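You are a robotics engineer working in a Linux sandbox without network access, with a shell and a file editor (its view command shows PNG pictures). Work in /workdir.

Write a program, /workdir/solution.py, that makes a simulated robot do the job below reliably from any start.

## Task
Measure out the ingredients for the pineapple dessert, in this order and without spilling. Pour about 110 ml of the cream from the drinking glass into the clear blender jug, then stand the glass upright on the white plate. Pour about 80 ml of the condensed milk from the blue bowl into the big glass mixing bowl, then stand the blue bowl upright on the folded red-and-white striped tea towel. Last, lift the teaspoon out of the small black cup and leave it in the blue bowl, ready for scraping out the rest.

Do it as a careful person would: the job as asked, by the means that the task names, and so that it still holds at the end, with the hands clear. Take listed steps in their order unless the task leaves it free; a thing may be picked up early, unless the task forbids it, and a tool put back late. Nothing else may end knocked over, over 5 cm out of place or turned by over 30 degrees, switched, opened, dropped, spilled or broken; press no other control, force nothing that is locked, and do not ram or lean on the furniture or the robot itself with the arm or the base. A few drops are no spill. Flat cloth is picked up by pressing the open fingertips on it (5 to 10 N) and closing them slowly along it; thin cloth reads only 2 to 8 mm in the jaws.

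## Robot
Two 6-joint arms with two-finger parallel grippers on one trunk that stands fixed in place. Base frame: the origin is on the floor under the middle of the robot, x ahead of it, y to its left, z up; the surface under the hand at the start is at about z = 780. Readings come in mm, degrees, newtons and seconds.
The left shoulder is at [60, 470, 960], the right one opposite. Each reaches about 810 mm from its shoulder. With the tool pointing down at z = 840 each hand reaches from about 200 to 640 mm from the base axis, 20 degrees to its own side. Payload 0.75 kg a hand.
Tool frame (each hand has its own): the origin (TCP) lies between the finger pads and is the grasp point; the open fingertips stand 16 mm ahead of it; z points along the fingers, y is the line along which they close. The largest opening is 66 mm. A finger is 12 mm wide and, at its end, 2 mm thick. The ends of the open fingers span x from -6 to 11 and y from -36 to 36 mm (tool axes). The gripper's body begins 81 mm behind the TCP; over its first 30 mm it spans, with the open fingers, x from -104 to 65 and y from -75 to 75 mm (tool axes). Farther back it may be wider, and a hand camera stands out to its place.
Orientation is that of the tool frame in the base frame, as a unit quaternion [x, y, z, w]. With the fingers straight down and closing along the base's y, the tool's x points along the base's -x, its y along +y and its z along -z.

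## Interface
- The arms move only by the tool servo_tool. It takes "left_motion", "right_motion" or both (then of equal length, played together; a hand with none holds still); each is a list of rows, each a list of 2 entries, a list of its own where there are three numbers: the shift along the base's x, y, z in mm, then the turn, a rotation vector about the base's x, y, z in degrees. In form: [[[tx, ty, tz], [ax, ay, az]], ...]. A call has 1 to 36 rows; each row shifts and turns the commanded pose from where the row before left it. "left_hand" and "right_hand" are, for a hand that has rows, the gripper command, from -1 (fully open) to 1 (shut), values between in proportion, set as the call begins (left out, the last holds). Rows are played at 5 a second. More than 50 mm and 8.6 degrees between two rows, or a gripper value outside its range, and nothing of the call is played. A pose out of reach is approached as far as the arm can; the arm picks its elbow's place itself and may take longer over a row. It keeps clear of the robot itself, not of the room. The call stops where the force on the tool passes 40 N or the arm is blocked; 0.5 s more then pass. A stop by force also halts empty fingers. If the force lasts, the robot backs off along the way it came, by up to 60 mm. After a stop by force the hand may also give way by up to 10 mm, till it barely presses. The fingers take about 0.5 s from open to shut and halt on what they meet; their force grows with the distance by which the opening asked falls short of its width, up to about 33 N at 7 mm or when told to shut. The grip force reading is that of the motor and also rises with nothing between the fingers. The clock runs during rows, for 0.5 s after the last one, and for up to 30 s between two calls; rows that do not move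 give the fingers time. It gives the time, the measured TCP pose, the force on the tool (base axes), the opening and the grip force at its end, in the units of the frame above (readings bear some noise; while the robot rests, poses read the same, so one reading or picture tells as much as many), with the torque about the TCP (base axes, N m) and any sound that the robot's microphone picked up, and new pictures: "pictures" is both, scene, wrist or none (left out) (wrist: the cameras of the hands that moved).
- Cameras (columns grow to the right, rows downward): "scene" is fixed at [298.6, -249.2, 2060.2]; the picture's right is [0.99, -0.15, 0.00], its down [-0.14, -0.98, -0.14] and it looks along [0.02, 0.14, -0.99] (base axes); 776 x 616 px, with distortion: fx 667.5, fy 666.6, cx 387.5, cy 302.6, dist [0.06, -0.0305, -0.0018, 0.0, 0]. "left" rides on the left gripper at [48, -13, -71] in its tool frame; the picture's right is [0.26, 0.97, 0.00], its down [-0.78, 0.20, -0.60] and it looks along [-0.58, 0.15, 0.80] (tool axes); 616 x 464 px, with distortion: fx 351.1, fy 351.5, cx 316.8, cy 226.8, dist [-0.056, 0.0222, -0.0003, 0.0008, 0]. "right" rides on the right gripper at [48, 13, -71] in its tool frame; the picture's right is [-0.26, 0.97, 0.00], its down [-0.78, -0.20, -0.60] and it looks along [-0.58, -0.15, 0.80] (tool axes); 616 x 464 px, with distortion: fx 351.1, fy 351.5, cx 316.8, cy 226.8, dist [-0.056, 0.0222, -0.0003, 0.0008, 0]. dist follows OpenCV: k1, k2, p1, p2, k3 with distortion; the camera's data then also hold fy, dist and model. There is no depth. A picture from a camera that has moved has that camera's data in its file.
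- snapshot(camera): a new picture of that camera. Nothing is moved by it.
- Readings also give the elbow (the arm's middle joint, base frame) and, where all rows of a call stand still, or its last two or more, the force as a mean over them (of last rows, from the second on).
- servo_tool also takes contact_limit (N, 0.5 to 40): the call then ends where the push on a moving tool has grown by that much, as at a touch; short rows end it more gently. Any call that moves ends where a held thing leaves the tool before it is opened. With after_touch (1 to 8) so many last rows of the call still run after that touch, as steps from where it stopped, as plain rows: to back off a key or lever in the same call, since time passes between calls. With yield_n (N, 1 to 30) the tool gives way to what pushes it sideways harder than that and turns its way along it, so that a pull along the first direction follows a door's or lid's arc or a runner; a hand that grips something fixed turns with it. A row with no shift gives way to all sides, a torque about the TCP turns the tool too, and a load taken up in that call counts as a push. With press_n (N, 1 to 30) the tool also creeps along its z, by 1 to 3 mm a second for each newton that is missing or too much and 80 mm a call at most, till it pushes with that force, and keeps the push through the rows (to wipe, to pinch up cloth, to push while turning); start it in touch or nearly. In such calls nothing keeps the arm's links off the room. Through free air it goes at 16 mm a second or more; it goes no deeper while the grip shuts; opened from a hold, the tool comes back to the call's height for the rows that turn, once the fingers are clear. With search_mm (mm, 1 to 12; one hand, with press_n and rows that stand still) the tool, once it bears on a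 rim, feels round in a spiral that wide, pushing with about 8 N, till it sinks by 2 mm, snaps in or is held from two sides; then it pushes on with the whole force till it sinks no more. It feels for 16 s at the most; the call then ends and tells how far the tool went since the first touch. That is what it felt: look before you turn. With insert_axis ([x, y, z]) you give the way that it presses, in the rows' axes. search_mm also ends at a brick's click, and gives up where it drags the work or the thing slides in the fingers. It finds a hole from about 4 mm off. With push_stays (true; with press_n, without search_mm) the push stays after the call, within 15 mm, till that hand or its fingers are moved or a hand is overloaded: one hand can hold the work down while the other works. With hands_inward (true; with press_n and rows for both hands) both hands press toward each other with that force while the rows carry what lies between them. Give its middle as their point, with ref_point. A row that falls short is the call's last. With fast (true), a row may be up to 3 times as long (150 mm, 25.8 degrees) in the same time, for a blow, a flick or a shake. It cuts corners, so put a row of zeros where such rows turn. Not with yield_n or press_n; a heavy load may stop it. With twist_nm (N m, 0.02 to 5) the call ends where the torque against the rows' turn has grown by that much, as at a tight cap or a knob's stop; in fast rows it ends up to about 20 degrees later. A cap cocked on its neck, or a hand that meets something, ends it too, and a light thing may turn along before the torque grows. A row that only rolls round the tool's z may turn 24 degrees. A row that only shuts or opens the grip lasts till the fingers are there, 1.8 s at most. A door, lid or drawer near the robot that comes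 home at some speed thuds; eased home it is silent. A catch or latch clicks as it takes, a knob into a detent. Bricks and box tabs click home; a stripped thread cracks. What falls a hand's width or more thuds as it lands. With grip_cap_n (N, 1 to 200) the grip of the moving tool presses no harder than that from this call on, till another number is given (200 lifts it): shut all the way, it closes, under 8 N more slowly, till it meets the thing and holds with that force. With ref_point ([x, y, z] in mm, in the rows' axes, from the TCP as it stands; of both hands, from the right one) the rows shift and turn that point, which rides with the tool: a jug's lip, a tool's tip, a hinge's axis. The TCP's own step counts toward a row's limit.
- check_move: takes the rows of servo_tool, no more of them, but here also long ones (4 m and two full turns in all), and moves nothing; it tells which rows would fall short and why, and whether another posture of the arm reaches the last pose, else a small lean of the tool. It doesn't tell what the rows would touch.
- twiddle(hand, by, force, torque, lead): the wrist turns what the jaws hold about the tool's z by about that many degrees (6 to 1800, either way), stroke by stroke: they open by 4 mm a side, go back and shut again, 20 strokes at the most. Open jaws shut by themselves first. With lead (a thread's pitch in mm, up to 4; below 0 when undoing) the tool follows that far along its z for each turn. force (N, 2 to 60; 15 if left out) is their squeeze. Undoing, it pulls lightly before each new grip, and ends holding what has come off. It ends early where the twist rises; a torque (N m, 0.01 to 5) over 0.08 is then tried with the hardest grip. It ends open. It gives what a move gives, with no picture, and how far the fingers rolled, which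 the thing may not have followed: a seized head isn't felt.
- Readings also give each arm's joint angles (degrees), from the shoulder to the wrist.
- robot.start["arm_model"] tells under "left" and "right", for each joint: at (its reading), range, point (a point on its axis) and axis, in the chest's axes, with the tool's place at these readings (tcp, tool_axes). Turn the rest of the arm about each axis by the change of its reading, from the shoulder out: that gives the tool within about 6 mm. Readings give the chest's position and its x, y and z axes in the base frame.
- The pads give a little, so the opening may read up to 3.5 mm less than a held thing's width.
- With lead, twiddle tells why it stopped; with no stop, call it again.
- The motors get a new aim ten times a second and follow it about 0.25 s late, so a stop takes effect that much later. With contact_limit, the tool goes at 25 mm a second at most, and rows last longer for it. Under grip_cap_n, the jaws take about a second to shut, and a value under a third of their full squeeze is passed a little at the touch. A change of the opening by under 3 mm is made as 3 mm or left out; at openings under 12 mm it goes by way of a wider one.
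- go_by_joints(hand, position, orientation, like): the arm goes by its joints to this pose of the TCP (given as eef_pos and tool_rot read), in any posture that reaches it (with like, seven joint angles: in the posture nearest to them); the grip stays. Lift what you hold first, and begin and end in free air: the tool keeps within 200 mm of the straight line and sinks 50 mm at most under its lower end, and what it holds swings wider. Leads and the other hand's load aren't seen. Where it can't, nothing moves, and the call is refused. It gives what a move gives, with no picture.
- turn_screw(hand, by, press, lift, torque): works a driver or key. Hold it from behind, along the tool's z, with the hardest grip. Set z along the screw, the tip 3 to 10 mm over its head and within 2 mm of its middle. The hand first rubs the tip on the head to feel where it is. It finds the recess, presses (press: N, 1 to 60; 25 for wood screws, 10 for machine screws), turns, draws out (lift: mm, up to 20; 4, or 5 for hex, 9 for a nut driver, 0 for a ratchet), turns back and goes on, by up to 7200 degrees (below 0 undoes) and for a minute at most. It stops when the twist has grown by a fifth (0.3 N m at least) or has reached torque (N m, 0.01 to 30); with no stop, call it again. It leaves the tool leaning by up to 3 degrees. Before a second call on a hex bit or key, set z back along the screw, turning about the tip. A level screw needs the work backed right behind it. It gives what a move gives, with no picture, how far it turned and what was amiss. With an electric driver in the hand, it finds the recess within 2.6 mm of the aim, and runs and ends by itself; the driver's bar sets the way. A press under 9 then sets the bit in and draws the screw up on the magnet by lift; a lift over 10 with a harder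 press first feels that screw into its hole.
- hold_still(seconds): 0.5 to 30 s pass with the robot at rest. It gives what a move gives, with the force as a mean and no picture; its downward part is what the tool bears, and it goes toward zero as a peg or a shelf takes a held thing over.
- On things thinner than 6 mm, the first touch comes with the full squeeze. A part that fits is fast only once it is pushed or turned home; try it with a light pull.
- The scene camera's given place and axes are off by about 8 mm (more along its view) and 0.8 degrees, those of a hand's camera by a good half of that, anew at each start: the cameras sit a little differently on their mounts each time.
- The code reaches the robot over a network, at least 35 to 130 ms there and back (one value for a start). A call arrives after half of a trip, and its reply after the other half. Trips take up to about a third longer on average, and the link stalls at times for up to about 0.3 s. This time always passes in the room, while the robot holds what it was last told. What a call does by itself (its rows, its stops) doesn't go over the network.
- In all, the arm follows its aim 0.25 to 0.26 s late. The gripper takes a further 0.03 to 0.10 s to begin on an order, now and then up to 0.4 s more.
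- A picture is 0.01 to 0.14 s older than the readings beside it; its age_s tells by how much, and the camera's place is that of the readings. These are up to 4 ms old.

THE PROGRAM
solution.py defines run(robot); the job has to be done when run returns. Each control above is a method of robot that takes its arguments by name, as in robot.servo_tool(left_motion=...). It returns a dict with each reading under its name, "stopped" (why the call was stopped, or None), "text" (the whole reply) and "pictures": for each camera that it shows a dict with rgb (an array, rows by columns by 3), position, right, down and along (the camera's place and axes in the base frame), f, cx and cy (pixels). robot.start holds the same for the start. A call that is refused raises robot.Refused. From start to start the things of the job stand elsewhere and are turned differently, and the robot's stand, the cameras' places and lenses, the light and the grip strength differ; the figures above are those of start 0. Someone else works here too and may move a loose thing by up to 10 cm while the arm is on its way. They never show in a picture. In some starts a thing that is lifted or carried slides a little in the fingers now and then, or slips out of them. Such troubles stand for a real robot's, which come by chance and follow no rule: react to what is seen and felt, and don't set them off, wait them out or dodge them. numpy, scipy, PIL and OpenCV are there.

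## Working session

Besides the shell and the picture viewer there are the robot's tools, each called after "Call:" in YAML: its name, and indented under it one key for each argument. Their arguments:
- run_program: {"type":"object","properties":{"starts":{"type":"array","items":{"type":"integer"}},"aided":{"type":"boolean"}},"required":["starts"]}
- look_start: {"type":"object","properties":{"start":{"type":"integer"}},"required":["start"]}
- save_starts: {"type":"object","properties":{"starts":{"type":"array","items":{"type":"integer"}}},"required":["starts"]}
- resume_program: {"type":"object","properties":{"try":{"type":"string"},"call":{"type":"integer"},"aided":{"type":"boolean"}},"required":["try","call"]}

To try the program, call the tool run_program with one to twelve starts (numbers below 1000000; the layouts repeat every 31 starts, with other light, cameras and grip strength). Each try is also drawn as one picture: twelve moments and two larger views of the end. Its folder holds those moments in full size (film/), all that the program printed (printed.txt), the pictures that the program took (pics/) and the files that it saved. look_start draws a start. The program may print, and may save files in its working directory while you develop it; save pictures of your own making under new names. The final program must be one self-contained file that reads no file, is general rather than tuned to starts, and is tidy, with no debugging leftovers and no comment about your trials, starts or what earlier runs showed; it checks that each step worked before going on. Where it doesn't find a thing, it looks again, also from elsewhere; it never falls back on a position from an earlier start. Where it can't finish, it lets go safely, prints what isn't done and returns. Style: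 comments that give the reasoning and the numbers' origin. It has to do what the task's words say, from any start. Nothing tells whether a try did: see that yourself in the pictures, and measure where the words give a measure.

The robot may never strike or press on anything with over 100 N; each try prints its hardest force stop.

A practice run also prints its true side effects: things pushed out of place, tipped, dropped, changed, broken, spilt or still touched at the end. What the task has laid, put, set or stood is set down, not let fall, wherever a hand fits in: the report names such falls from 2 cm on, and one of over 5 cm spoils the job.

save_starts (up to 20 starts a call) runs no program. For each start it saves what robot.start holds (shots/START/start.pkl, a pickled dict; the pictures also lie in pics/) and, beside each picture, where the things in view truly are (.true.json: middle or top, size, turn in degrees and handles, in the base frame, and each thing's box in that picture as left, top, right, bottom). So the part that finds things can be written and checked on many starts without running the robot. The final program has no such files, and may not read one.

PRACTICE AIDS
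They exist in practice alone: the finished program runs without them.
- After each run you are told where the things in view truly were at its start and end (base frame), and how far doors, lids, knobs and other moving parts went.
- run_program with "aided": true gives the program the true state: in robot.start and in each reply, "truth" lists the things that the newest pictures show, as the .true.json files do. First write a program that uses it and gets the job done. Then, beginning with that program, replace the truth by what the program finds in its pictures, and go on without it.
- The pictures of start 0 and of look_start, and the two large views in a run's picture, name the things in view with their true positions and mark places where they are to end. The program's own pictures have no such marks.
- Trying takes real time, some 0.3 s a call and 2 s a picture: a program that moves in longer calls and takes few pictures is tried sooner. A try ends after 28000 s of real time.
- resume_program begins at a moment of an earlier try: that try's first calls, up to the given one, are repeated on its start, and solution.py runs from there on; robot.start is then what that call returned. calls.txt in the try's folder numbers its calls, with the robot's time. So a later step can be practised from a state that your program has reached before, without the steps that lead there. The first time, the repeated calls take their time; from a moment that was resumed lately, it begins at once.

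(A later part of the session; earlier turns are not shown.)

Call:
run_program:
  starts: [81,82,70,76,83]

```text
start 81: the program ran to its end; ended at 703 s after 261 calls; force stops 0; side effects: none; picture: runs/026_start81/film.png
truly, at the start (base frame, mm): drinking glass middle [556.0, -378.0, 826.0], turned 120.0 degrees; blender jug middle [368.0, -121.0, 891.0], turned -165.0 degrees; side plate middle [290.0, -365.0, 790.0], turned 18.0 degrees; blue bowl middle [460.0, 110.0, 811.0], turned -90.0 degrees; glass mixing bowl middle [460.0, 310.0, 830.0], turned -90.0 degrees; folded tea towel middle [290.0, 100.0, 788.0], turned -90.0 degrees; teaspoon middle [592.0, 124.0, 834.0], turned -75.0 degrees; filler cap middle [320.0, 700.0, 801.0], turned -90.0 degrees; blender lid middle [320.0, 700.0, 792.0], turned -90.0 degrees
truly, at the end (base frame, mm): drinking glass middle [294.0, -371.0, 832.0], turned 168.0 degrees; blender jug middle [368.0, -121.0, 891.0], turned -165.0 degrees; side plate middle [290.0, -365.0, 790.0], turned 18.0 degrees; blue bowl middle [298.0, 95.0, 827.0], turned -105.0 degrees; glass mixing bowl middle [460.0, 310.0, 830.0], turned -90.0 degrees; folded tea towel middle [290.0, 100.0, 788.0], turned -90.0 degrees; teaspoon middle [328.0, 107.0, 841.0], turned -161.0 degrees; filler cap middle [320.0, 700.0, 801.0], turned -90.0 degrees; blender lid middle [320.0, 700.0, 792.0], turned -90.0 degrees; kitchen scale tare button middle [504.0, 715.0, 799.0], slid to -0.0 (shut 0.0, open 2.0); whisk middle [610.0, 635.0, 807.0], turned 2.0 degrees
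truly, parts that move: kitchen scale tare button slides from 0 (shut) to 2 (open) mm: -0 at the start, -0 to -0 on the way, -0 at the end; blender speed dial turns from 0 (shut) to 135 (open) degrees: 0 at the start, 0 to 0 on the way, 0 at the end; jug safety pin slides from 0 (shut) to 5 (open) mm: -0 at the start, -0 to -0 on the way, -0 at the end; pulse button slides from 0 (shut) to 3 (open) mm: -0 at the start, -0 to -0 on the way, -0 at the end
 [ 30.7  19.6 -44.2] lev 31.44 up [ 30.9  20.  -43.9] share 1.00 1.00 160.65 22.59
#180 stage 29.45 poured 22.07 short -9.85 lead -0.86
#181 spot blender jug [ 336.6 -133.5 1001. ] 0.81 hover
#181 spot white plate [ 282.3 -370.   800. ] 0.97 hover
#181 spot mixing bowl [464.  326.1 881. ] 0.40 hover
#181 spot mixing bowl [444.5 300.2 881. ] 0.94 hover
#181 spot tea towel [278.4  88.2 798. ] 0.66 hover
#181 spot black cup [584.5  90.4 836. ] 0.87 hover
#181 spot saucepan [741.3 117.8 878. ] 0.97 hover
#181 best set down the blue bowl 26.24 -60
#185 spot tea towel [314.2  63.5 798. ] 0.23 hover
#185 best uncover the tea towel 24.78 [ 70.  121.2  70. ]
#189 spot tea towel [279.3  90.6 798. ] 0.69 survey
#193 held p [-4.2 59.4 10.1] ax [ 30.5  19.9 -44.2] lev 31.29 up [ 31.4  20.2 -43.5] share 1.00 1.00 162.05 23.00
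#211 best grip the blue bowl 20.80 -60
#213 standing p [-37.1  29.3 188. ] ax [ 31.4  18.4 -44.3] lev 0.00 up [ 31.4  18.4 -44.3] share 1.00 0.00 516.35
#216 standing p [-19.5  11.7 141.4] ax [ 31.   20.2 -43.8] lev 31.15 up [ 31.   20.2 -43.8] share 1.00 1.00 163.24
#218 standing p [-19.9  14.4 138. ] ax [ 31.2  19.4 -43.9] lev 31.19 up [ 31.2  19.4 -43.9] share 1.00 0.99 162.96
#218 RESULT blue bowl 89.85 88.62
#221 spot tea towel [302.5  87.3 798. ] 0.49 on_stand
Poured 89 ml from the blue bowl.
#223 spot black cup [584.4  89.8 836. ] 0.93 survey
#224 spot saucepan [741.6 118.1 878. ] 0.97 find
#224 spot mixing bowl [446.5 292.5 881. ] 0.39 find
#224 spot mixing bowl [445.6 299.9 881. ] 0.98 find
#224 spot blender jug [ 337.6 -133.5 1001. ] 0.80 find
#225 spoon 1.00 [565.1 167.1 881. ] [-10.6  42.6  36.8]
#225 best grip the teaspoon 29.59 
#228 spoon 0.96 [583.1 164.1 881. ] [-10.6  42.6  36.8]
#230 spoon 0.99 [583.3 161.9 896.5] [-12.3  42.1  36.8]
#232 spoon 0.99 [581.8 166.6 898.7] [-11.8  42.3  36.8]
#237 spoon 0.98 [578.  164.6 894.7] [-14.5  41.4  36.8]
#240 spoon 0.95 [577.5 172.8 887.1] [-11.6  42.3  36.8]
#242 best lay down the teaspoon 39.74 [20 36]
#246 standing p [ 26.6  -9.9 121.1] ax [ 20.8   0.8 -53.4] lev 0.00 up [ 20.8   0.8 -53.4] share 0.92 0.00 516.35
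#249 standing p [38.3  2.9 94.8] ax [ 21.6   2.5 -53. ] lev 0.00 up [ 21.6   2.5 -53. ] share 0.94 0.00 516.35
#252 standing p [52.2  2.3 63.5] ax [ 21.5   3.8 -53. ] lev 0.00 up [ 21.5   3.8 -53. ] share 0.93 0.00 516.35
#257 best grip the blue bowl 29.13 -60
#260 standing p [-26.7   2.4 138.8] ax [ 30.4  18.6 -44.9] lev 0.00 up [ 30.4  18.6 -44.9] share 0.97 0.00 516.35
Done.

start 82: the program ran to its end; ended at 1062 s after 386 calls; force stops 0; side effects: none; picture: runs/026_start82/film.png
truly, at the start (base frame, mm): drinking glass middle [559.0, -351.0, 826.0], turned 142.0 degrees; blender jug middle [430.0, -60.0, 891.0], turned -90.0 degrees; side plate middle [304.0, -392.0, 790.0], turned 126.0 degrees; blue bowl middle [460.0, 110.0, 811.0], turned -90.0 degrees; glass mixing bowl middle [449.0, 336.0, 830.0], turned -174.0 degrees; folded tea towel middle [290.0, 100.0, 788.0], turned -90.0 degrees; teaspoon middle [592.0, 124.0, 834.0], turned -75.0 degrees; filler cap middle [320.0, 700.0, 801.0], turned -90.0 degrees; blender lid middle [320.0, 700.0, 792.0], turned -90.0 degrees
truly, at the end (base frame, mm): drinking glass middle [302.0, -390.0, 832.0], turned 175.0 degrees; blender jug middle [430.0, -60.0, 891.0], turned -90.0 degrees; side plate middle [304.0, -392.0, 790.0], turned 126.0 degrees; blue bowl middle [279.0, 107.0, 827.0], turned -91.0 degrees; glass mixing bowl middle [449.0, 336.0, 830.0], turned -174.0 degrees; folded tea towel middle [290.0, 100.0, 788.0], turned -90.0 degrees; teaspoon middle [297.0, 135.0, 841.0], turned -139.0 degrees; filler cap middle [320.0, 700.0, 801.0], turned -90.0 degrees; blender lid middle [320.0, 700.0, 792.0], turned -90.0 degrees; kitchen scale tare button middle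 [504.0, 715.0, 799.0], slid to -0.0 (shut 0.0, open 2.0); whisk middle [610.0, 635.0, 807.0], turned 2.0 degrees
truly, parts that move: kitchen scale tare button slides from 0 (shut) to 2 (open) mm: -0 at the start, -0 to -0 on the way, -0 at the end; blender speed dial turns from 0 (shut) to 135 (open) degrees: 0 at the start, 0 to 0 on the way, 0 at the end; jug safety pin slides from 0 (shut) to 5 (open) mm: -0 at the start, -0 to -0 on the way, -0 at the end; pulse button slides from 0 (shut) to 3 (open) mm: -0 at the start, -0 to -0 on the way, -0 at the end
-55
#292 spot tea towel [246.   84.4 798. ] 0.20 hover
#292 best uncover the tea towel 24.78 [ 70.  121.2  70. ]
#296 spot tea towel [287.4 110.3 798. ] 0.65 survey
#300 held p [-4.3 59.6 11.4] ax [ 30.5  19.4 -44.4] lev 30.35 up [ 31.   19.3 -44.1] share 1.00 1.00 170.54 21.41
#316 best grip the blue bowl 26.83 -55
#318 standing p [-51.5  20.2 183.8] ax [ 31.4  17.8 -44.5] lev 0.00 up [ 31.4  17.8 -44.5] share 1.00 0.00 516.35
#321 standing p [-38.2  14.6 138. ] ax [ 30.9  19.3 -44.2] lev 30.14 up [ 30.9  19.3 -44.2] share 1.00 1.00 172.48
#323 standing p [-37.   12.8 136.9] ax [ 30.8  19.6 -44.2] lev 30.16 up [ 30.8  19.6 -44.2] share 1.00 1.00 172.31
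#323 RESULT blue bowl 79.78 78.18
#326 spot tea towel [271.8 109.2 798. ] 0.62 on_stand
Poured 78 ml from the blue bowl.
#328 spot black cup [603.6 104.8 836. ] 0.89 survey
#329 spot saucepan [761.  129.6 878. ] 0.99 find
#329 spot mixing bowl [448.7 326.5 881. ] 0.36 find
#329 spot mixing bowl [449.3 338.5 881. ] 0.79 find
#329 spot blender jug [ 430.3  -68.7 1001. ] 0.71 find
#330 spoon 1.00 [584.3 182.2 881. ] [-10.6  42.6  36.8]
#330 best grip the teaspoon 27.27 
#333 spoon 1.00 [579.8 173.2 881. ] [-10.6  42.6  36.8]
#337 spoon 1.00 [578.3 173.6 883.9] [-10.7  42.6  36.8]
#340 spoon 1.00 [580.1 174.7 884.8] [-8.  43.2 36.8]
#342 spoon 1.00 [579.8 173.8 884.2] [-7.9 43.2 36.8]
Trying again: the fingers missed the teaspoon.
#351 spot black cup [605.6 104.6 836. ] 0.89 survey
#352 spot saucepan [761.  129.6 878. ] 0.99 find
#352 spot mixing bowl [448.9 327.  881. ] 0.36 find
#352 spot mixing bowl [448.9 339.3 881. ] 0.79 find
#352 spot blender jug [ 430.3  -67.7 1001. ] 0.71 find
#353 spoon 1.00 [583.7 183.1 881. ] [-7.6 43.2 36.8]
#353 best grip the teaspoon 26.98 
#356 spoon 1.00 [579.2 177.1 881. ] [-7.6 43.2 36.8]
#360 spoon 1.00 [576.5 174.5 885.1] [-9.6 42.8 36.8]
#363 spoon 1.00 [578.7 174.2 884.4] [-6.6 43.4 36.8]
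#366 spoon 1.00 [578.1 173.3 883.7] [-6.7 43.4 36.8]
#369 best lay down the teaspoon 40.00 [50 36]
#373 standing p [ 32.2  14.4 139. ] ax [ 19.4 -17.2 -51.1] lev 0.00 up [ 19.4 -17.2 -51.1] share 0.98 0.00 516.35
#375 standing p [41.9  4.6 96.3] ax [ 20.4 -15.9 -51.1] lev 0.00 up [ 20.4 -15.9 -51.1] share 0.96 0.00 516.35
#377 standing p [52.1 -4.  68. ] ax [ 20.  -16.1 -51.2] lev 0.00 up [ 20.  -16.1 -51.2] share 1.00 0.00 516.35
#382 best grip the blue bowl 27.27 -60
#385 standing p [-27.2   9.  142.5] ax [ 30.3  19.1 -44.7] lev 0.00 up [ 30.3  19.1 -44.7] share 0.94 0.00 516.35
Done.

start 70: the program ran to its end; ended at 985 s after 372 calls; force stops 0; side effects: none; picture: runs/026_start70/film.png
truly, at the start (base frame, mm): drinking glass middle [512.0, -357.0, 826.0], turned 7.0 degrees; blender jug middle [430.0, -110.0, 891.0], turned -90.0 degrees; side plate middle [297.0, -461.0, 790.0], turned 4.0 degrees; blue bowl middle [460.0, 60.0, 811.0], turned -90.0 degrees; glass mixing bowl middle [460.0, 260.0, 830.0], turned -90.0 degrees; folded tea towel middle [290.0, 50.0, 788.0], turned -90.0 degrees; teaspoon middle [592.0, 74.0, 834.0], turned -75.0 degrees; filler cap middle [320.0, 650.0, 801.0], turned -90.0 degrees; blender lid middle [320.0, 650.0, 792.0], turned -90.0 degrees
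truly, at the end (base frame, mm): drinking glass middle [298.0, -461.0, 832.0], turned 19.0 degrees; blender jug middle [430.0, -110.0, 891.0], turned -90.0 degrees; side plate middle [297.0, -461.0, 790.0], turned 4.0 degrees; blue bowl middle [298.0, 48.0, 827.0], turned -110.0 degrees; glass mixing bowl middle [460.0, 260.0, 830.0], turned -90.0 degrees; folded tea towel middle [290.0, 50.0, 788.0], turned -90.0 degrees; teaspoon middle [398.0, 110.0, 787.0], turned -68.0 degrees; filler cap middle [320.0, 650.0, 801.0], turned -90.0 degrees; blender lid middle [320.0, 650.0, 792.0], turned -90.0 degrees; kitchen scale tare button middle [504.0, 665.0, 799.0], slid to -0.0 (shut 0.0, open 2.0); whisk middle [610.0, 585.0, 807.0], turned 2.0 degrees
truly, parts that move: kitchen scale tare button slides from 0 (shut) to 2 (open) mm: -0 at the start, -0 to -0 on the way, -0 at the end; blender speed dial turns from 0 (shut) to 135 (open) degrees: 0 at the start, 0 to 0 on the way, 0 at the end; jug safety pin slides from 0 (shut) to 5 (open) mm: -0 at the start, -0 to -0 on the way, -0 at the end; pulse button slides from 0 (shut) to 3 (open) mm: -0 at the start, -0 to -0 on the way, -0 at the end
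 [ 10.6 -42.6  36.8]
#331 spoon 0.92 [338.9  -0.1 782.6] [42.5 38.2 -4. ]
Trying again: no free way to grip the teaspoon.
#333 best grip the blue bowl 37.12 -65
#336 standing p [-50.3   7.1 151.9] ax [ 32.7  19.3 -42.9] lev 0.00 up [ 32.7  19.3 -42.9] share 1.00 0.00 516.35
#339 spot black cup [591.6  27.9 836. ] 0.81 survey
#340 spot saucepan [748.4  57.9 878. ] 0.83 find
#340 spot mixing bowl [454.6 239.9 881. ] 0.34 find
#340 spot mixing bowl [450.1 241.3 881. ] 1.00 find
#340 spot blender jug [ 422.6 -151.7 1001. ] 0.77 find
#341 spoon 0.04 [642.7 -15.3 881. ] [ 33.6 -28.2  36.8]
#341 spoon 0.93 [338.9  -0.1 782.6] [42.5 38.2 -4. ]
Trying again: no free way to grip the teaspoon.
#343 best grip the blue bowl 36.96 -65
#346 standing p [-50.8   5.6 150. ] ax [ 32.6  19.3 -42.9] lev 0.00 up [ 32.6  19.3 -42.9] share 1.00 0.00 516.35
#349 spot black cup [591.2  27.5 836. ] 0.81 survey
#350 spot saucepan [748.9  57.9 878. ] 0.83 find
#350 spot mixing bowl [454.3 239.4 881. ] 0.35 find
#350 spot mixing bowl [450.1 241.3 881. ] 1.00 find
#350 spot blender jug [ 422.6 -151.7 1001. ] 0.77 find
#351 spoon 0.04 [649.5  -6.  881. ] [ 38.8 -20.6  36.8]
#351 spoon 0.93 [338.9  -0.1 782.6] [42.5 38.2 -4. ]
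Trying again: no free way to grip the teaspoon.
#353 best grip the blue bowl 36.85 -65
#356 standing p [-49.7   7.6 154.3] ax [ 32.7  19.5 -42.8] lev 0.00 up [ 32.7  19.5 -42.8] share 1.00 0.00 516.35
#359 spot black cup [591.6  28.  836. ] 0.81 survey
#360 spot saucepan [748.9  57.9 878. ] 0.83 find
#360 spot mixing bowl [454.4 239.9 881. ] 0.34 find
#360 spot mixing bowl [450.3 241.5 881. ] 1.00 find
#360 spot blender jug [ 422.6 -151.7 1001. ] 0.77 find
#361 spoon 0.05 [631.4 -33.1 881. ] [ 21.9 -38.   36.8]
#361 spoon 0.93 [369.  147.4 782.6] [-17.7  54.4  -4. ]
Trying again: no free way to grip the teaspoon.
#363 best grip the blue bowl 37.02 -65
#366 standing p [-47.7   7.4 152.2] ax [ 32.7  19.2 -42.9] lev 0.00 up [ 32.7  19.2 -42.9] share 1.00 0.00 516.35
#369 spot black cup [591.4  27.3 836. ] 0.80 survey
#370 spot saucepan [748.9  57.9 878. ] 0.83 find
#370 spot mixing bowl [454.4 240.  881. ] 0.35 find
#370 spot mixing bowl [450.3 241.5 881. ] 1.00 find
#370 spot blender jug [ 422.3 -151.4 1001. ] 0.77 find
#371 spoon 0.05 [675.4  37.9 881. ] [42.9  9.1 36.8]
#371 spoon 0.91 [369.  147.4 782.6] [-17.7  54.4  -4. ]
Trying again: no free way to grip the teaspoon.
Stopped: too many attempts with the teaspoon.
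Not done: leaving the teaspoon in the blue bowl.

start 76: the program ran to its end; ended at 620 s after 234 calls; force stops 0; side effects: none; picture: runs/026_start76/film.png
truly, at the start (base frame, mm): drinking glass middle [482.0, -363.0, 826.0], turned -76.0 degrees; blender jug middle [430.0, -110.0, 891.0], turned -90.0 degrees; side plate middle [306.0, -344.0, 790.0], turned 101.0 degrees; blue bowl middle [460.0, 60.0, 811.0], turned -90.0 degrees; glass mixing bowl middle [322.0, 315.0, 830.0], turned 86.0 degrees; folded tea towel middle [290.0, 50.0, 788.0], turned -90.0 degrees; teaspoon middle [592.0, 74.0, 834.0], turned -75.0 degrees; filler cap middle [320.0, 650.0, 801.0], turned -90.0 degrees; blender lid middle [320.0, 650.0, 792.0], turned -90.0 degrees
truly, at the end (base frame, mm): drinking glass middle [309.0, -345.0, 832.0], turned -50.0 degrees; blender jug middle [430.0, -110.0, 891.0], turned -90.0 degrees; side plate middle [306.0, -344.0, 790.0], turned 101.0 degrees; blue bowl middle [282.0, 50.0, 827.0], turned -99.0 degrees; glass mixing bowl middle [322.0, 315.0, 830.0], turned 86.0 degrees; folded tea towel middle [290.0, 50.0, 788.0], turned -90.0 degrees; teaspoon middle [316.0, 70.0, 843.0], turned -147.0 degrees; filler cap middle [320.0, 650.0, 801.0], turned -90.0 degrees; blender lid middle [320.0, 650.0, 792.0], turned -90.0 degrees; whisk middle [610.0, 585.0, 807.0], turned 2.0 degrees
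truly, parts that move: kitchen scale tare button slides from 0 (shut) to 2 (open) mm: -0 at the start, -0 to -0 on the way, -0 at the end; blender speed dial turns from 0 (shut) to 135 (open) degrees: 0 at the start, 0 to 0 on the way, 0 at the end; jug safety pin slides from 0 (shut) to 5 (open) mm: -0 at the start, -0 to -0 on the way, -0 at the end; pulse button slides from 0 (shut) to 3 (open) mm: -0 at the start, -0 to -0 on the way, -0 at the end
59.4 11.4] ax [ 29.4  20.1 -44.9] lev 30.34 up [ 29.5  20.9 -44.5] share 1.00 1.00 170.58 22.45
#155 stage 30.91 poured 16.54 short 0.12 lead -3.29
#156 spot blender jug [ 430.  -134.2 1001. ] 0.65 hover
#156 spot white plate [ 308.2 -347.5  800. ] 0.95 hover
#156 spot mixing bowl [352.8 367.8 881. ] 0.29 hover
#156 spot mixing bowl [319.4 314.  881. ] 0.87 hover
#156 spot tea towel [284.9  48.7 798. ] 0.65 hover
#156 spot black cup [598.2  42.9 836. ] 0.89 hover
#156 spot saucepan [756.1  74.  878. ] 0.66 hover
#156 best set down the blue bowl 26.25 -60
#160 spot tea towel [340.8  49.1 798. ] 0.24 hover
#160 best uncover the tea towel 24.78 [-140.    0.   70.]
#165 spot tea towel [283.6  48.6 798. ] 0.68 survey
#170 held p [-3.4 59.6 12.2] ax [ 29.2  19.8 -45.1] lev 30.34 up [ 30.1  20.  -44.5] share 1.00 1.00 170.64 21.84
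#185 best grip the blue bowl 28.62 -60
#187 standing p [-42.7  18.6 193.7] ax [ 31.2  18.3 -44.5] lev 0.00 up [ 31.2  18.3 -44.5] share 1.00 0.00 516.35
#189 standing p [-23.4   5.6 149.9] ax [ 30.6  19.4 -44.3] lev 30.02 up [ 30.6  19.4 -44.3] share 1.00 0.98 173.53
#191 standing p [-26.    8.1 142.4] ax [ 30.9  19.8 -44. ] lev 30.06 up [ 30.9  19.8 -44. ] share 1.00 0.98 173.17
#191 RESULT blue bowl 79.88 78.49
#194 spot tea towel [305.   49.8 798. ] 0.53 on_stand
Poured 78 ml from the blue bowl.
#196 spot black cup [597.8  43.9 836. ] 0.81 survey
#197 spot saucepan [755.1  74.  878. ] 0.66 find
#197 spot mixing bowl [333.3 309.7 881. ] 0.26 find
#197 spot mixing bowl [319.  315.8 881. ] 0.85 find
#197 spot blender jug [ 431.  -134.2 1001. ] 0.64 find
#198 spoon 0.95 [578.5 123.3 881. ] [-10.6  42.6  36.8]
#198 best grip the teaspoon 31.99 
#201 spoon 1.00 [574.  129.3 881. ] [-10.6  42.6  36.8]
#204 spoon 1.00 [576.1 126.1 873.1] [-6.9 43.3 36.8]
#207 spoon 1.00 [576.  124.5 870.7] [-6.7 43.4 36.8]
#209 spoon 1.00 [577.2 122.4 873.2] [-6.9 43.3 36.8]
#211 spoon 1.00 [578.  123.4 877.6] [-7.2 43.3 36.8]
#214 best lay down the teaspoon 46.06 [30 28]
#220 standing p [ -3.6  20.6 128. ] ax [ 38.8 -10.9 -40.7] lev 0.00 up [ 38.8 -10.9 -40.7] share 0.98 0.00 516.35
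#222 standing p [29.7  1.7 95.2] ax [ 38.5 -10.2 -41.2] lev 0.00 up [ 38.5 -10.2 -41.2] share 0.98 0.00 516.35
#224 standing p [49.3 -4.  75.9] ax [ 38.6  -9.5 -41.3] lev 0.00 up [ 38.6  -9.5 -41.3] share 1.00 0.00 516.35
#230 best grip the blue bowl 20.83 -60
#233 standing p [-16.5  24.9 128.6] ax [ 31.4  17.8 -44.5] lev 0.00 up [ 31.4  17.8 -44.5] share 0.98 0.00 516.35
Done.

start 83: the program ran to its end; ended at 861 s after 319 calls; force stops 0; side effects: spilled 18 ml or g; something was spilt; picture: runs/026_start83/film.png
truly, at the start (base frame, mm): drinking glass middle [587.0, -301.0, 826.0], turned 136.0 degrees; blender jug middle [430.0, -60.0, 891.0], turned -90.0 degrees; side plate middle [311.0, -364.0, 790.0], turned 99.0 degrees; blue bowl middle [460.0, 110.0, 811.0], turned -90.0 degrees; glass mixing bowl middle [460.0, 310.0, 830.0], turned -90.0 degrees; folded tea towel middle [290.0, 100.0, 788.0], turned -90.0 degrees; teaspoon middle [592.0, 124.0, 834.0], turned -75.0 degrees; filler cap middle [320.0, 700.0, 801.0], turned -90.0 degrees; blender lid middle [320.0, 700.0, 792.0], turned -90.0 degrees
truly, at the end (base frame, mm): drinking glass middle [317.0, -365.0, 832.0], turned 177.0 degrees; blender jug middle [430.0, -60.0, 891.0], turned -90.0 degrees; side plate middle [311.0, -364.0, 790.0], turned 99.0 degrees; blue bowl middle [290.0, 92.0, 827.0], turned -111.0 degrees; glass mixing bowl middle [460.0, 310.0, 830.0], turned -90.0 degrees; folded tea towel middle [290.0, 100.0, 788.0], turned -90.0 degrees; teaspoon middle [324.0, 112.0, 843.0], turned -148.0 degrees
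truly, parts that move: blender speed dial turns from 0 (shut) to 135 (open) degrees: 0 at the start, 0 to 0 on the way, 0 at the end; jug safety pin slides from 0 (shut) to 5 (open) mm: -0 at the start, -0 to -0 on the way, -0 at the end; pulse button slides from 0 (shut) to 3 (open) mm: -0 at the start, -0 to -0 on the way, -0 at the end
8.00 -35
#229 before 7.44 lead -1.54
#241 held p [-4.2 59.4 13.4] ax [ 27.9  20.  -45.9] lev 30.81 up [ 28.5  20.1 -45.4] share 0.89 1.00 166.40 20.74
#241 stage 29.12 poured 10.29 short -2.85 lead -1.10
#242 spot blender jug [ 424.8  -85.3 1001. ] 0.72 hover
#242 spot white plate [ 306.6 -370.9  800. ] 0.91 hover
#242 spot mixing bowl [333.5 198.9 881. ] 0.37 hover
#242 spot mixing bowl [455.3 305.1 881. ] 0.77 hover
#242 spot tea towel [283.4  95.5 798. ] 0.67 hover
#242 spot black cup [594.3  90.  836. ] 0.83 hover
#242 spot saucepan [752.6 119.6 878. ] 0.98 hover
#242 best set down the blue bowl 25.73 -60
#246 spot tea towel [346.1  96.4 798. ] 0.16 hover
#246 best uncover the tea towel 23.67 [-95.  164.5   0. ]
#248 spot tea towel [285.7  96.  798. ] 0.63 survey
#253 held p [-3.5 59.5 16.3] ax [ 24.8  19.8 -47.7] lev 30.64 up [ 27.7  20.9 -45.6] share 0.95 0.98 167.91 18.84
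#271 best grip the blue bowl 22.45 -55
#273 standing p [-56.6  34.4 195.2] ax [ 30.9  18.8 -44.5] lev 0.00 up [ 30.9  18.8 -44.5] share 1.00 0.00 516.35
#275 standing p [-30.1  15.3 151.1] ax [ 30.5  20.  -44.2] lev 30.61 up [ 30.5  20.  -44.2] share 1.00 0.96 168.12
#277 standing p [-32.6  16.4 143.6] ax [ 30.6  20.  -44.1] lev 30.63 up [ 30.6  20.  -44.1] share 1.00 0.97 167.97
#277 RESULT blue bowl 82.85 82.02
#280 spot tea towel [308.   96.7 798. ] 0.54 on_stand
Poured 82 ml from the blue bowl.
#282 spot black cup [594.3  89.6 836. ] 0.91 survey
#283 spot saucepan [752.6 119.6 878. ] 0.97 find
#283 spot mixing bowl [335.4 195.9 881. ] 0.35 find
#283 spot mixing bowl [456.2 304.7 881. ] 1.00 find
#283 spot blender jug [ 424.8  -85.9 1001. ] 0.71 find
#284 spoon 1.00 [575.  168.9 881. ] [-10.6  42.6  36.8]
#284 best grip the teaspoon 21.64 
#287 spoon 1.00 [579.5 176.4 881. ] [-4.6 43.7 36.8]
#291 spoon 1.00 [578.6 176.3 883.6] [-5.9 43.5 36.8]
#294 spoon 1.00 [578.7 176.  881.3] [-6.1 43.5 36.8]
#297 spoon 1.00 [582.3 175.6 882.3] [-3.1 43.8 36.8]
#300 best lay down the teaspoon 37.39 [30 36]
#304 standing p [ 20.   13.1 128. ] ax [ 23.7  -9.6 -51.3] lev 0.00 up [ 23.7  -9.6 -51.3] share 0.93 0.00 516.35
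#307 standing p [44.2  0.3 91.7] ax [ 24.1  -8.7 -51.2] lev 0.00 up [ 24.1  -8.7 -51.2] share 0.94 0.00 516.35
#309 standing p [55.2 -3.4 70.7] ax [ 24.8  -8.5 -50.9] lev 0.00 up [ 24.8  -8.5 -50.9] share 0.94 0.00 516.35
#315 best grip the blue bowl 21.53 -55
#318 standing p [-34.   30.6 130.9] ax [ 31.9  17.3 -44.3] lev 0.00 up [ 31.9  17.3 -44.3] share 0.98 0.00 516.35
Done.
```

```bash
cd /workdir/runs; for s in 81 82 70 76 83; do echo "== $s"; grep -E "stage|rock|before|Trying|RESULT|STOPPED|sound|Poured|Done|Not" 026_start$s/printed.txt | cut -c1-160; done
```

```text
== 81
#42 before 110.00 lead -3
#51 rock -8.25 tilt 59.43 
#53 rock -8.00 tilt 70.60 
#63 stage 70.81 poured 97.90 short 12.10 lead -2.63
#64 before 12.10 lead -2.63
#70 rock -2.00 tilt 68.43 
#72 rock -1.50 tilt 73.15 
#82 stage 73.39 poured 17.15 short -5.04 lead -0.93
#110 RESULT drinking glass 115.04 115.94
Poured 116 ml from the drinking glass.
#145 before 80.00 lead -3
#156 stage 26.91 poured 48.81 short 31.19 lead -2.24
#157 before 31.19 lead -2.24
#168 stage 28.65 poured 18.97 short 12.22 lead -2.20
#169 before 12.22 lead -2.20
#180 stage 29.45 poured 22.07 short -9.85 lead -0.86
#218 RESULT blue bowl 89.85 88.62
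Poured 89 ml from the blue bowl.
Done.
== 82
#52 before 110.00 lead -3
#61 rock -4.50 tilt 56.34 
#63 rock -4.00 tilt 64.01 
#80 stage 64.17 poured 81.32 short 28.68 lead -5.70
#81 before 28.68 lead -5
#89 rock 2.25 tilt 65.87 
#91 rock -3.50 tilt 62.43 
#93 rock -2.25 tilt 68.80 
#109 stage 69.22 poured -14.47 short 43.15 lead -13.33
Trying again: the drinking glass has slid too far out of the fingers.
#144 RESULT drinking glass 66.85 92.23
#171 before 17.77 lead -6.71
#177 rock -1.75 tilt 62.42 
#179 rock -1.50 tilt 67.89 
#189 stage 68.08 poured 25.96 short -8.19 lead -2.29
#218 RESULT drinking glass 118.19 118.89
Poured 119 ml from the drinking glass.
#252 before 80.00 lead -3
#263 stage 27.02 poured 54.74 short 25.26 lead -1.66
#264 before 25.26 lead -1.66
#275 stage 28.10 poured 12.30 short 12.96 lead -1.57
#276 before 12.96 lead -1.57
#287 stage 28.86 poured 12.74 short 0.22 lead -1.11
#323 RESULT blue bowl 79.78 78.18
Poured 78 ml from the blue bowl.
Trying again: the fingers missed the teaspoon.
Done.
== 70
#44 before 110.00 lead -3
#54 rock -0.75 tilt 59.83 
#56 rock -1.25 tilt 63.71 
#58 rock -1.25 tilt 64.45 
#67 stage 64.67 poured 86.65 short 23.35 lead -4.56
#68 before 23.35 lead -4.56
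#76 rock -1.25 tilt 63.28 
#78 rock -1.25 tilt 68.30 
#88 stage 68.31 poured 16.03 short 7.32 lead -5.05
#116 RESULT drinking glass 102.68 102.48
Poured 102 ml from the drinking glass.
#165 before 80.00 lead -3
#177 stage 27.57 poured 43.57 short 36.43 lead -3.39
#178 before 36.43 lead -3.39
#190 stage 29.90 poured 16.62 short 19.81 lead -4.17
#191 before 19.81 lead -4.17
#204 stage 31.31 poured 20.08 short -0.27 lead -3.66
#244 RESULT blue bowl 80.27 77.11
Poured 77 ml from the blue bowl.
Trying again: no free way to grip the teaspoon.
Trying again: no free way to grip the teaspoon.
Trying again: no free way to grip the teaspoon.
Trying again: no free way to grip the teaspoon.
Trying again: no free way to grip the teaspoon.
Trying again: no free way to grip the teaspoon.
Trying again: no free way to grip the teaspoon.
Not done: leaving the teaspoon in the blue bowl.
== 76
#36 before 110.00 lead -3
#43 rock -16.00 tilt 50.48 
#45 rock -9.50 tilt 71.53 
#58 stage 71.81 poured 121.82 short -11.82 lead -2.02
#87 RESULT drinking glass 121.82 125.86
Poured 126 ml from the drinking glass.
#119 before 80.00 lead -3
#130 stage 27.18 poured 37.47 short 42.53 lead -3.55
#131 before 42.53 lead -3.55
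#142 stage 29.87 poured 25.87 short 16.66 lead -3.83
#143 before 16.66 lead -3.83
#155 stage 30.91 poured 16.54 short 0.12 lead -3.29
#191 RESULT blue bowl 79.88 78.49
Poured 78 ml from the blue bowl.
Done.
== 83
#34 STOPPED stopped in row 7 (right hand): the held thing left the tool; the commanded pose is now the measured one
Trying again: the load slipped out of the right hand.
#49 RESULT drinking glass 0.00 0.00
#75 before 110.00 lead -3
#81 rock -5.75 tilt 61.62 
#83 rock -5.50 tilt 69.41 
#93 stage 69.69 poured 101.07 short 8.93 lead -2.06
#94 before 8.93 lead -2.06
#100 rock -1.50 tilt 67.12 
#102 rock -1.50 tilt 70.74 
#116 stage 70.90 poured 0.20 short 8.73 lead -3.23
#117 before 8.73 lead -4.09
#124 rock -0.75 tilt 69.97 
#126 rock -0.75 tilt 73.52 
#140 stage 73.63 poured 9.72 short -0.99 lead -3.64
#170 RESULT drinking glass 110.99 114.03
Poured 114 ml from the drinking glass.
#204 before 80.00 lead -3
#215 stage 27.18 poured 49.49 short 30.51 lead -2.33
#216 before 30.51 lead -2.33
#228 stage 28.57 poured 23.07 short 7.44 lead -1.54
#229 before 7.44 lead -1.54
#241 stage 29.12 poured 10.29 short -2.85 lead -1.10
#277 RESULT blue bowl 82.85 82.02
Poured 82 ml from the blue bowl.
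Done.
```

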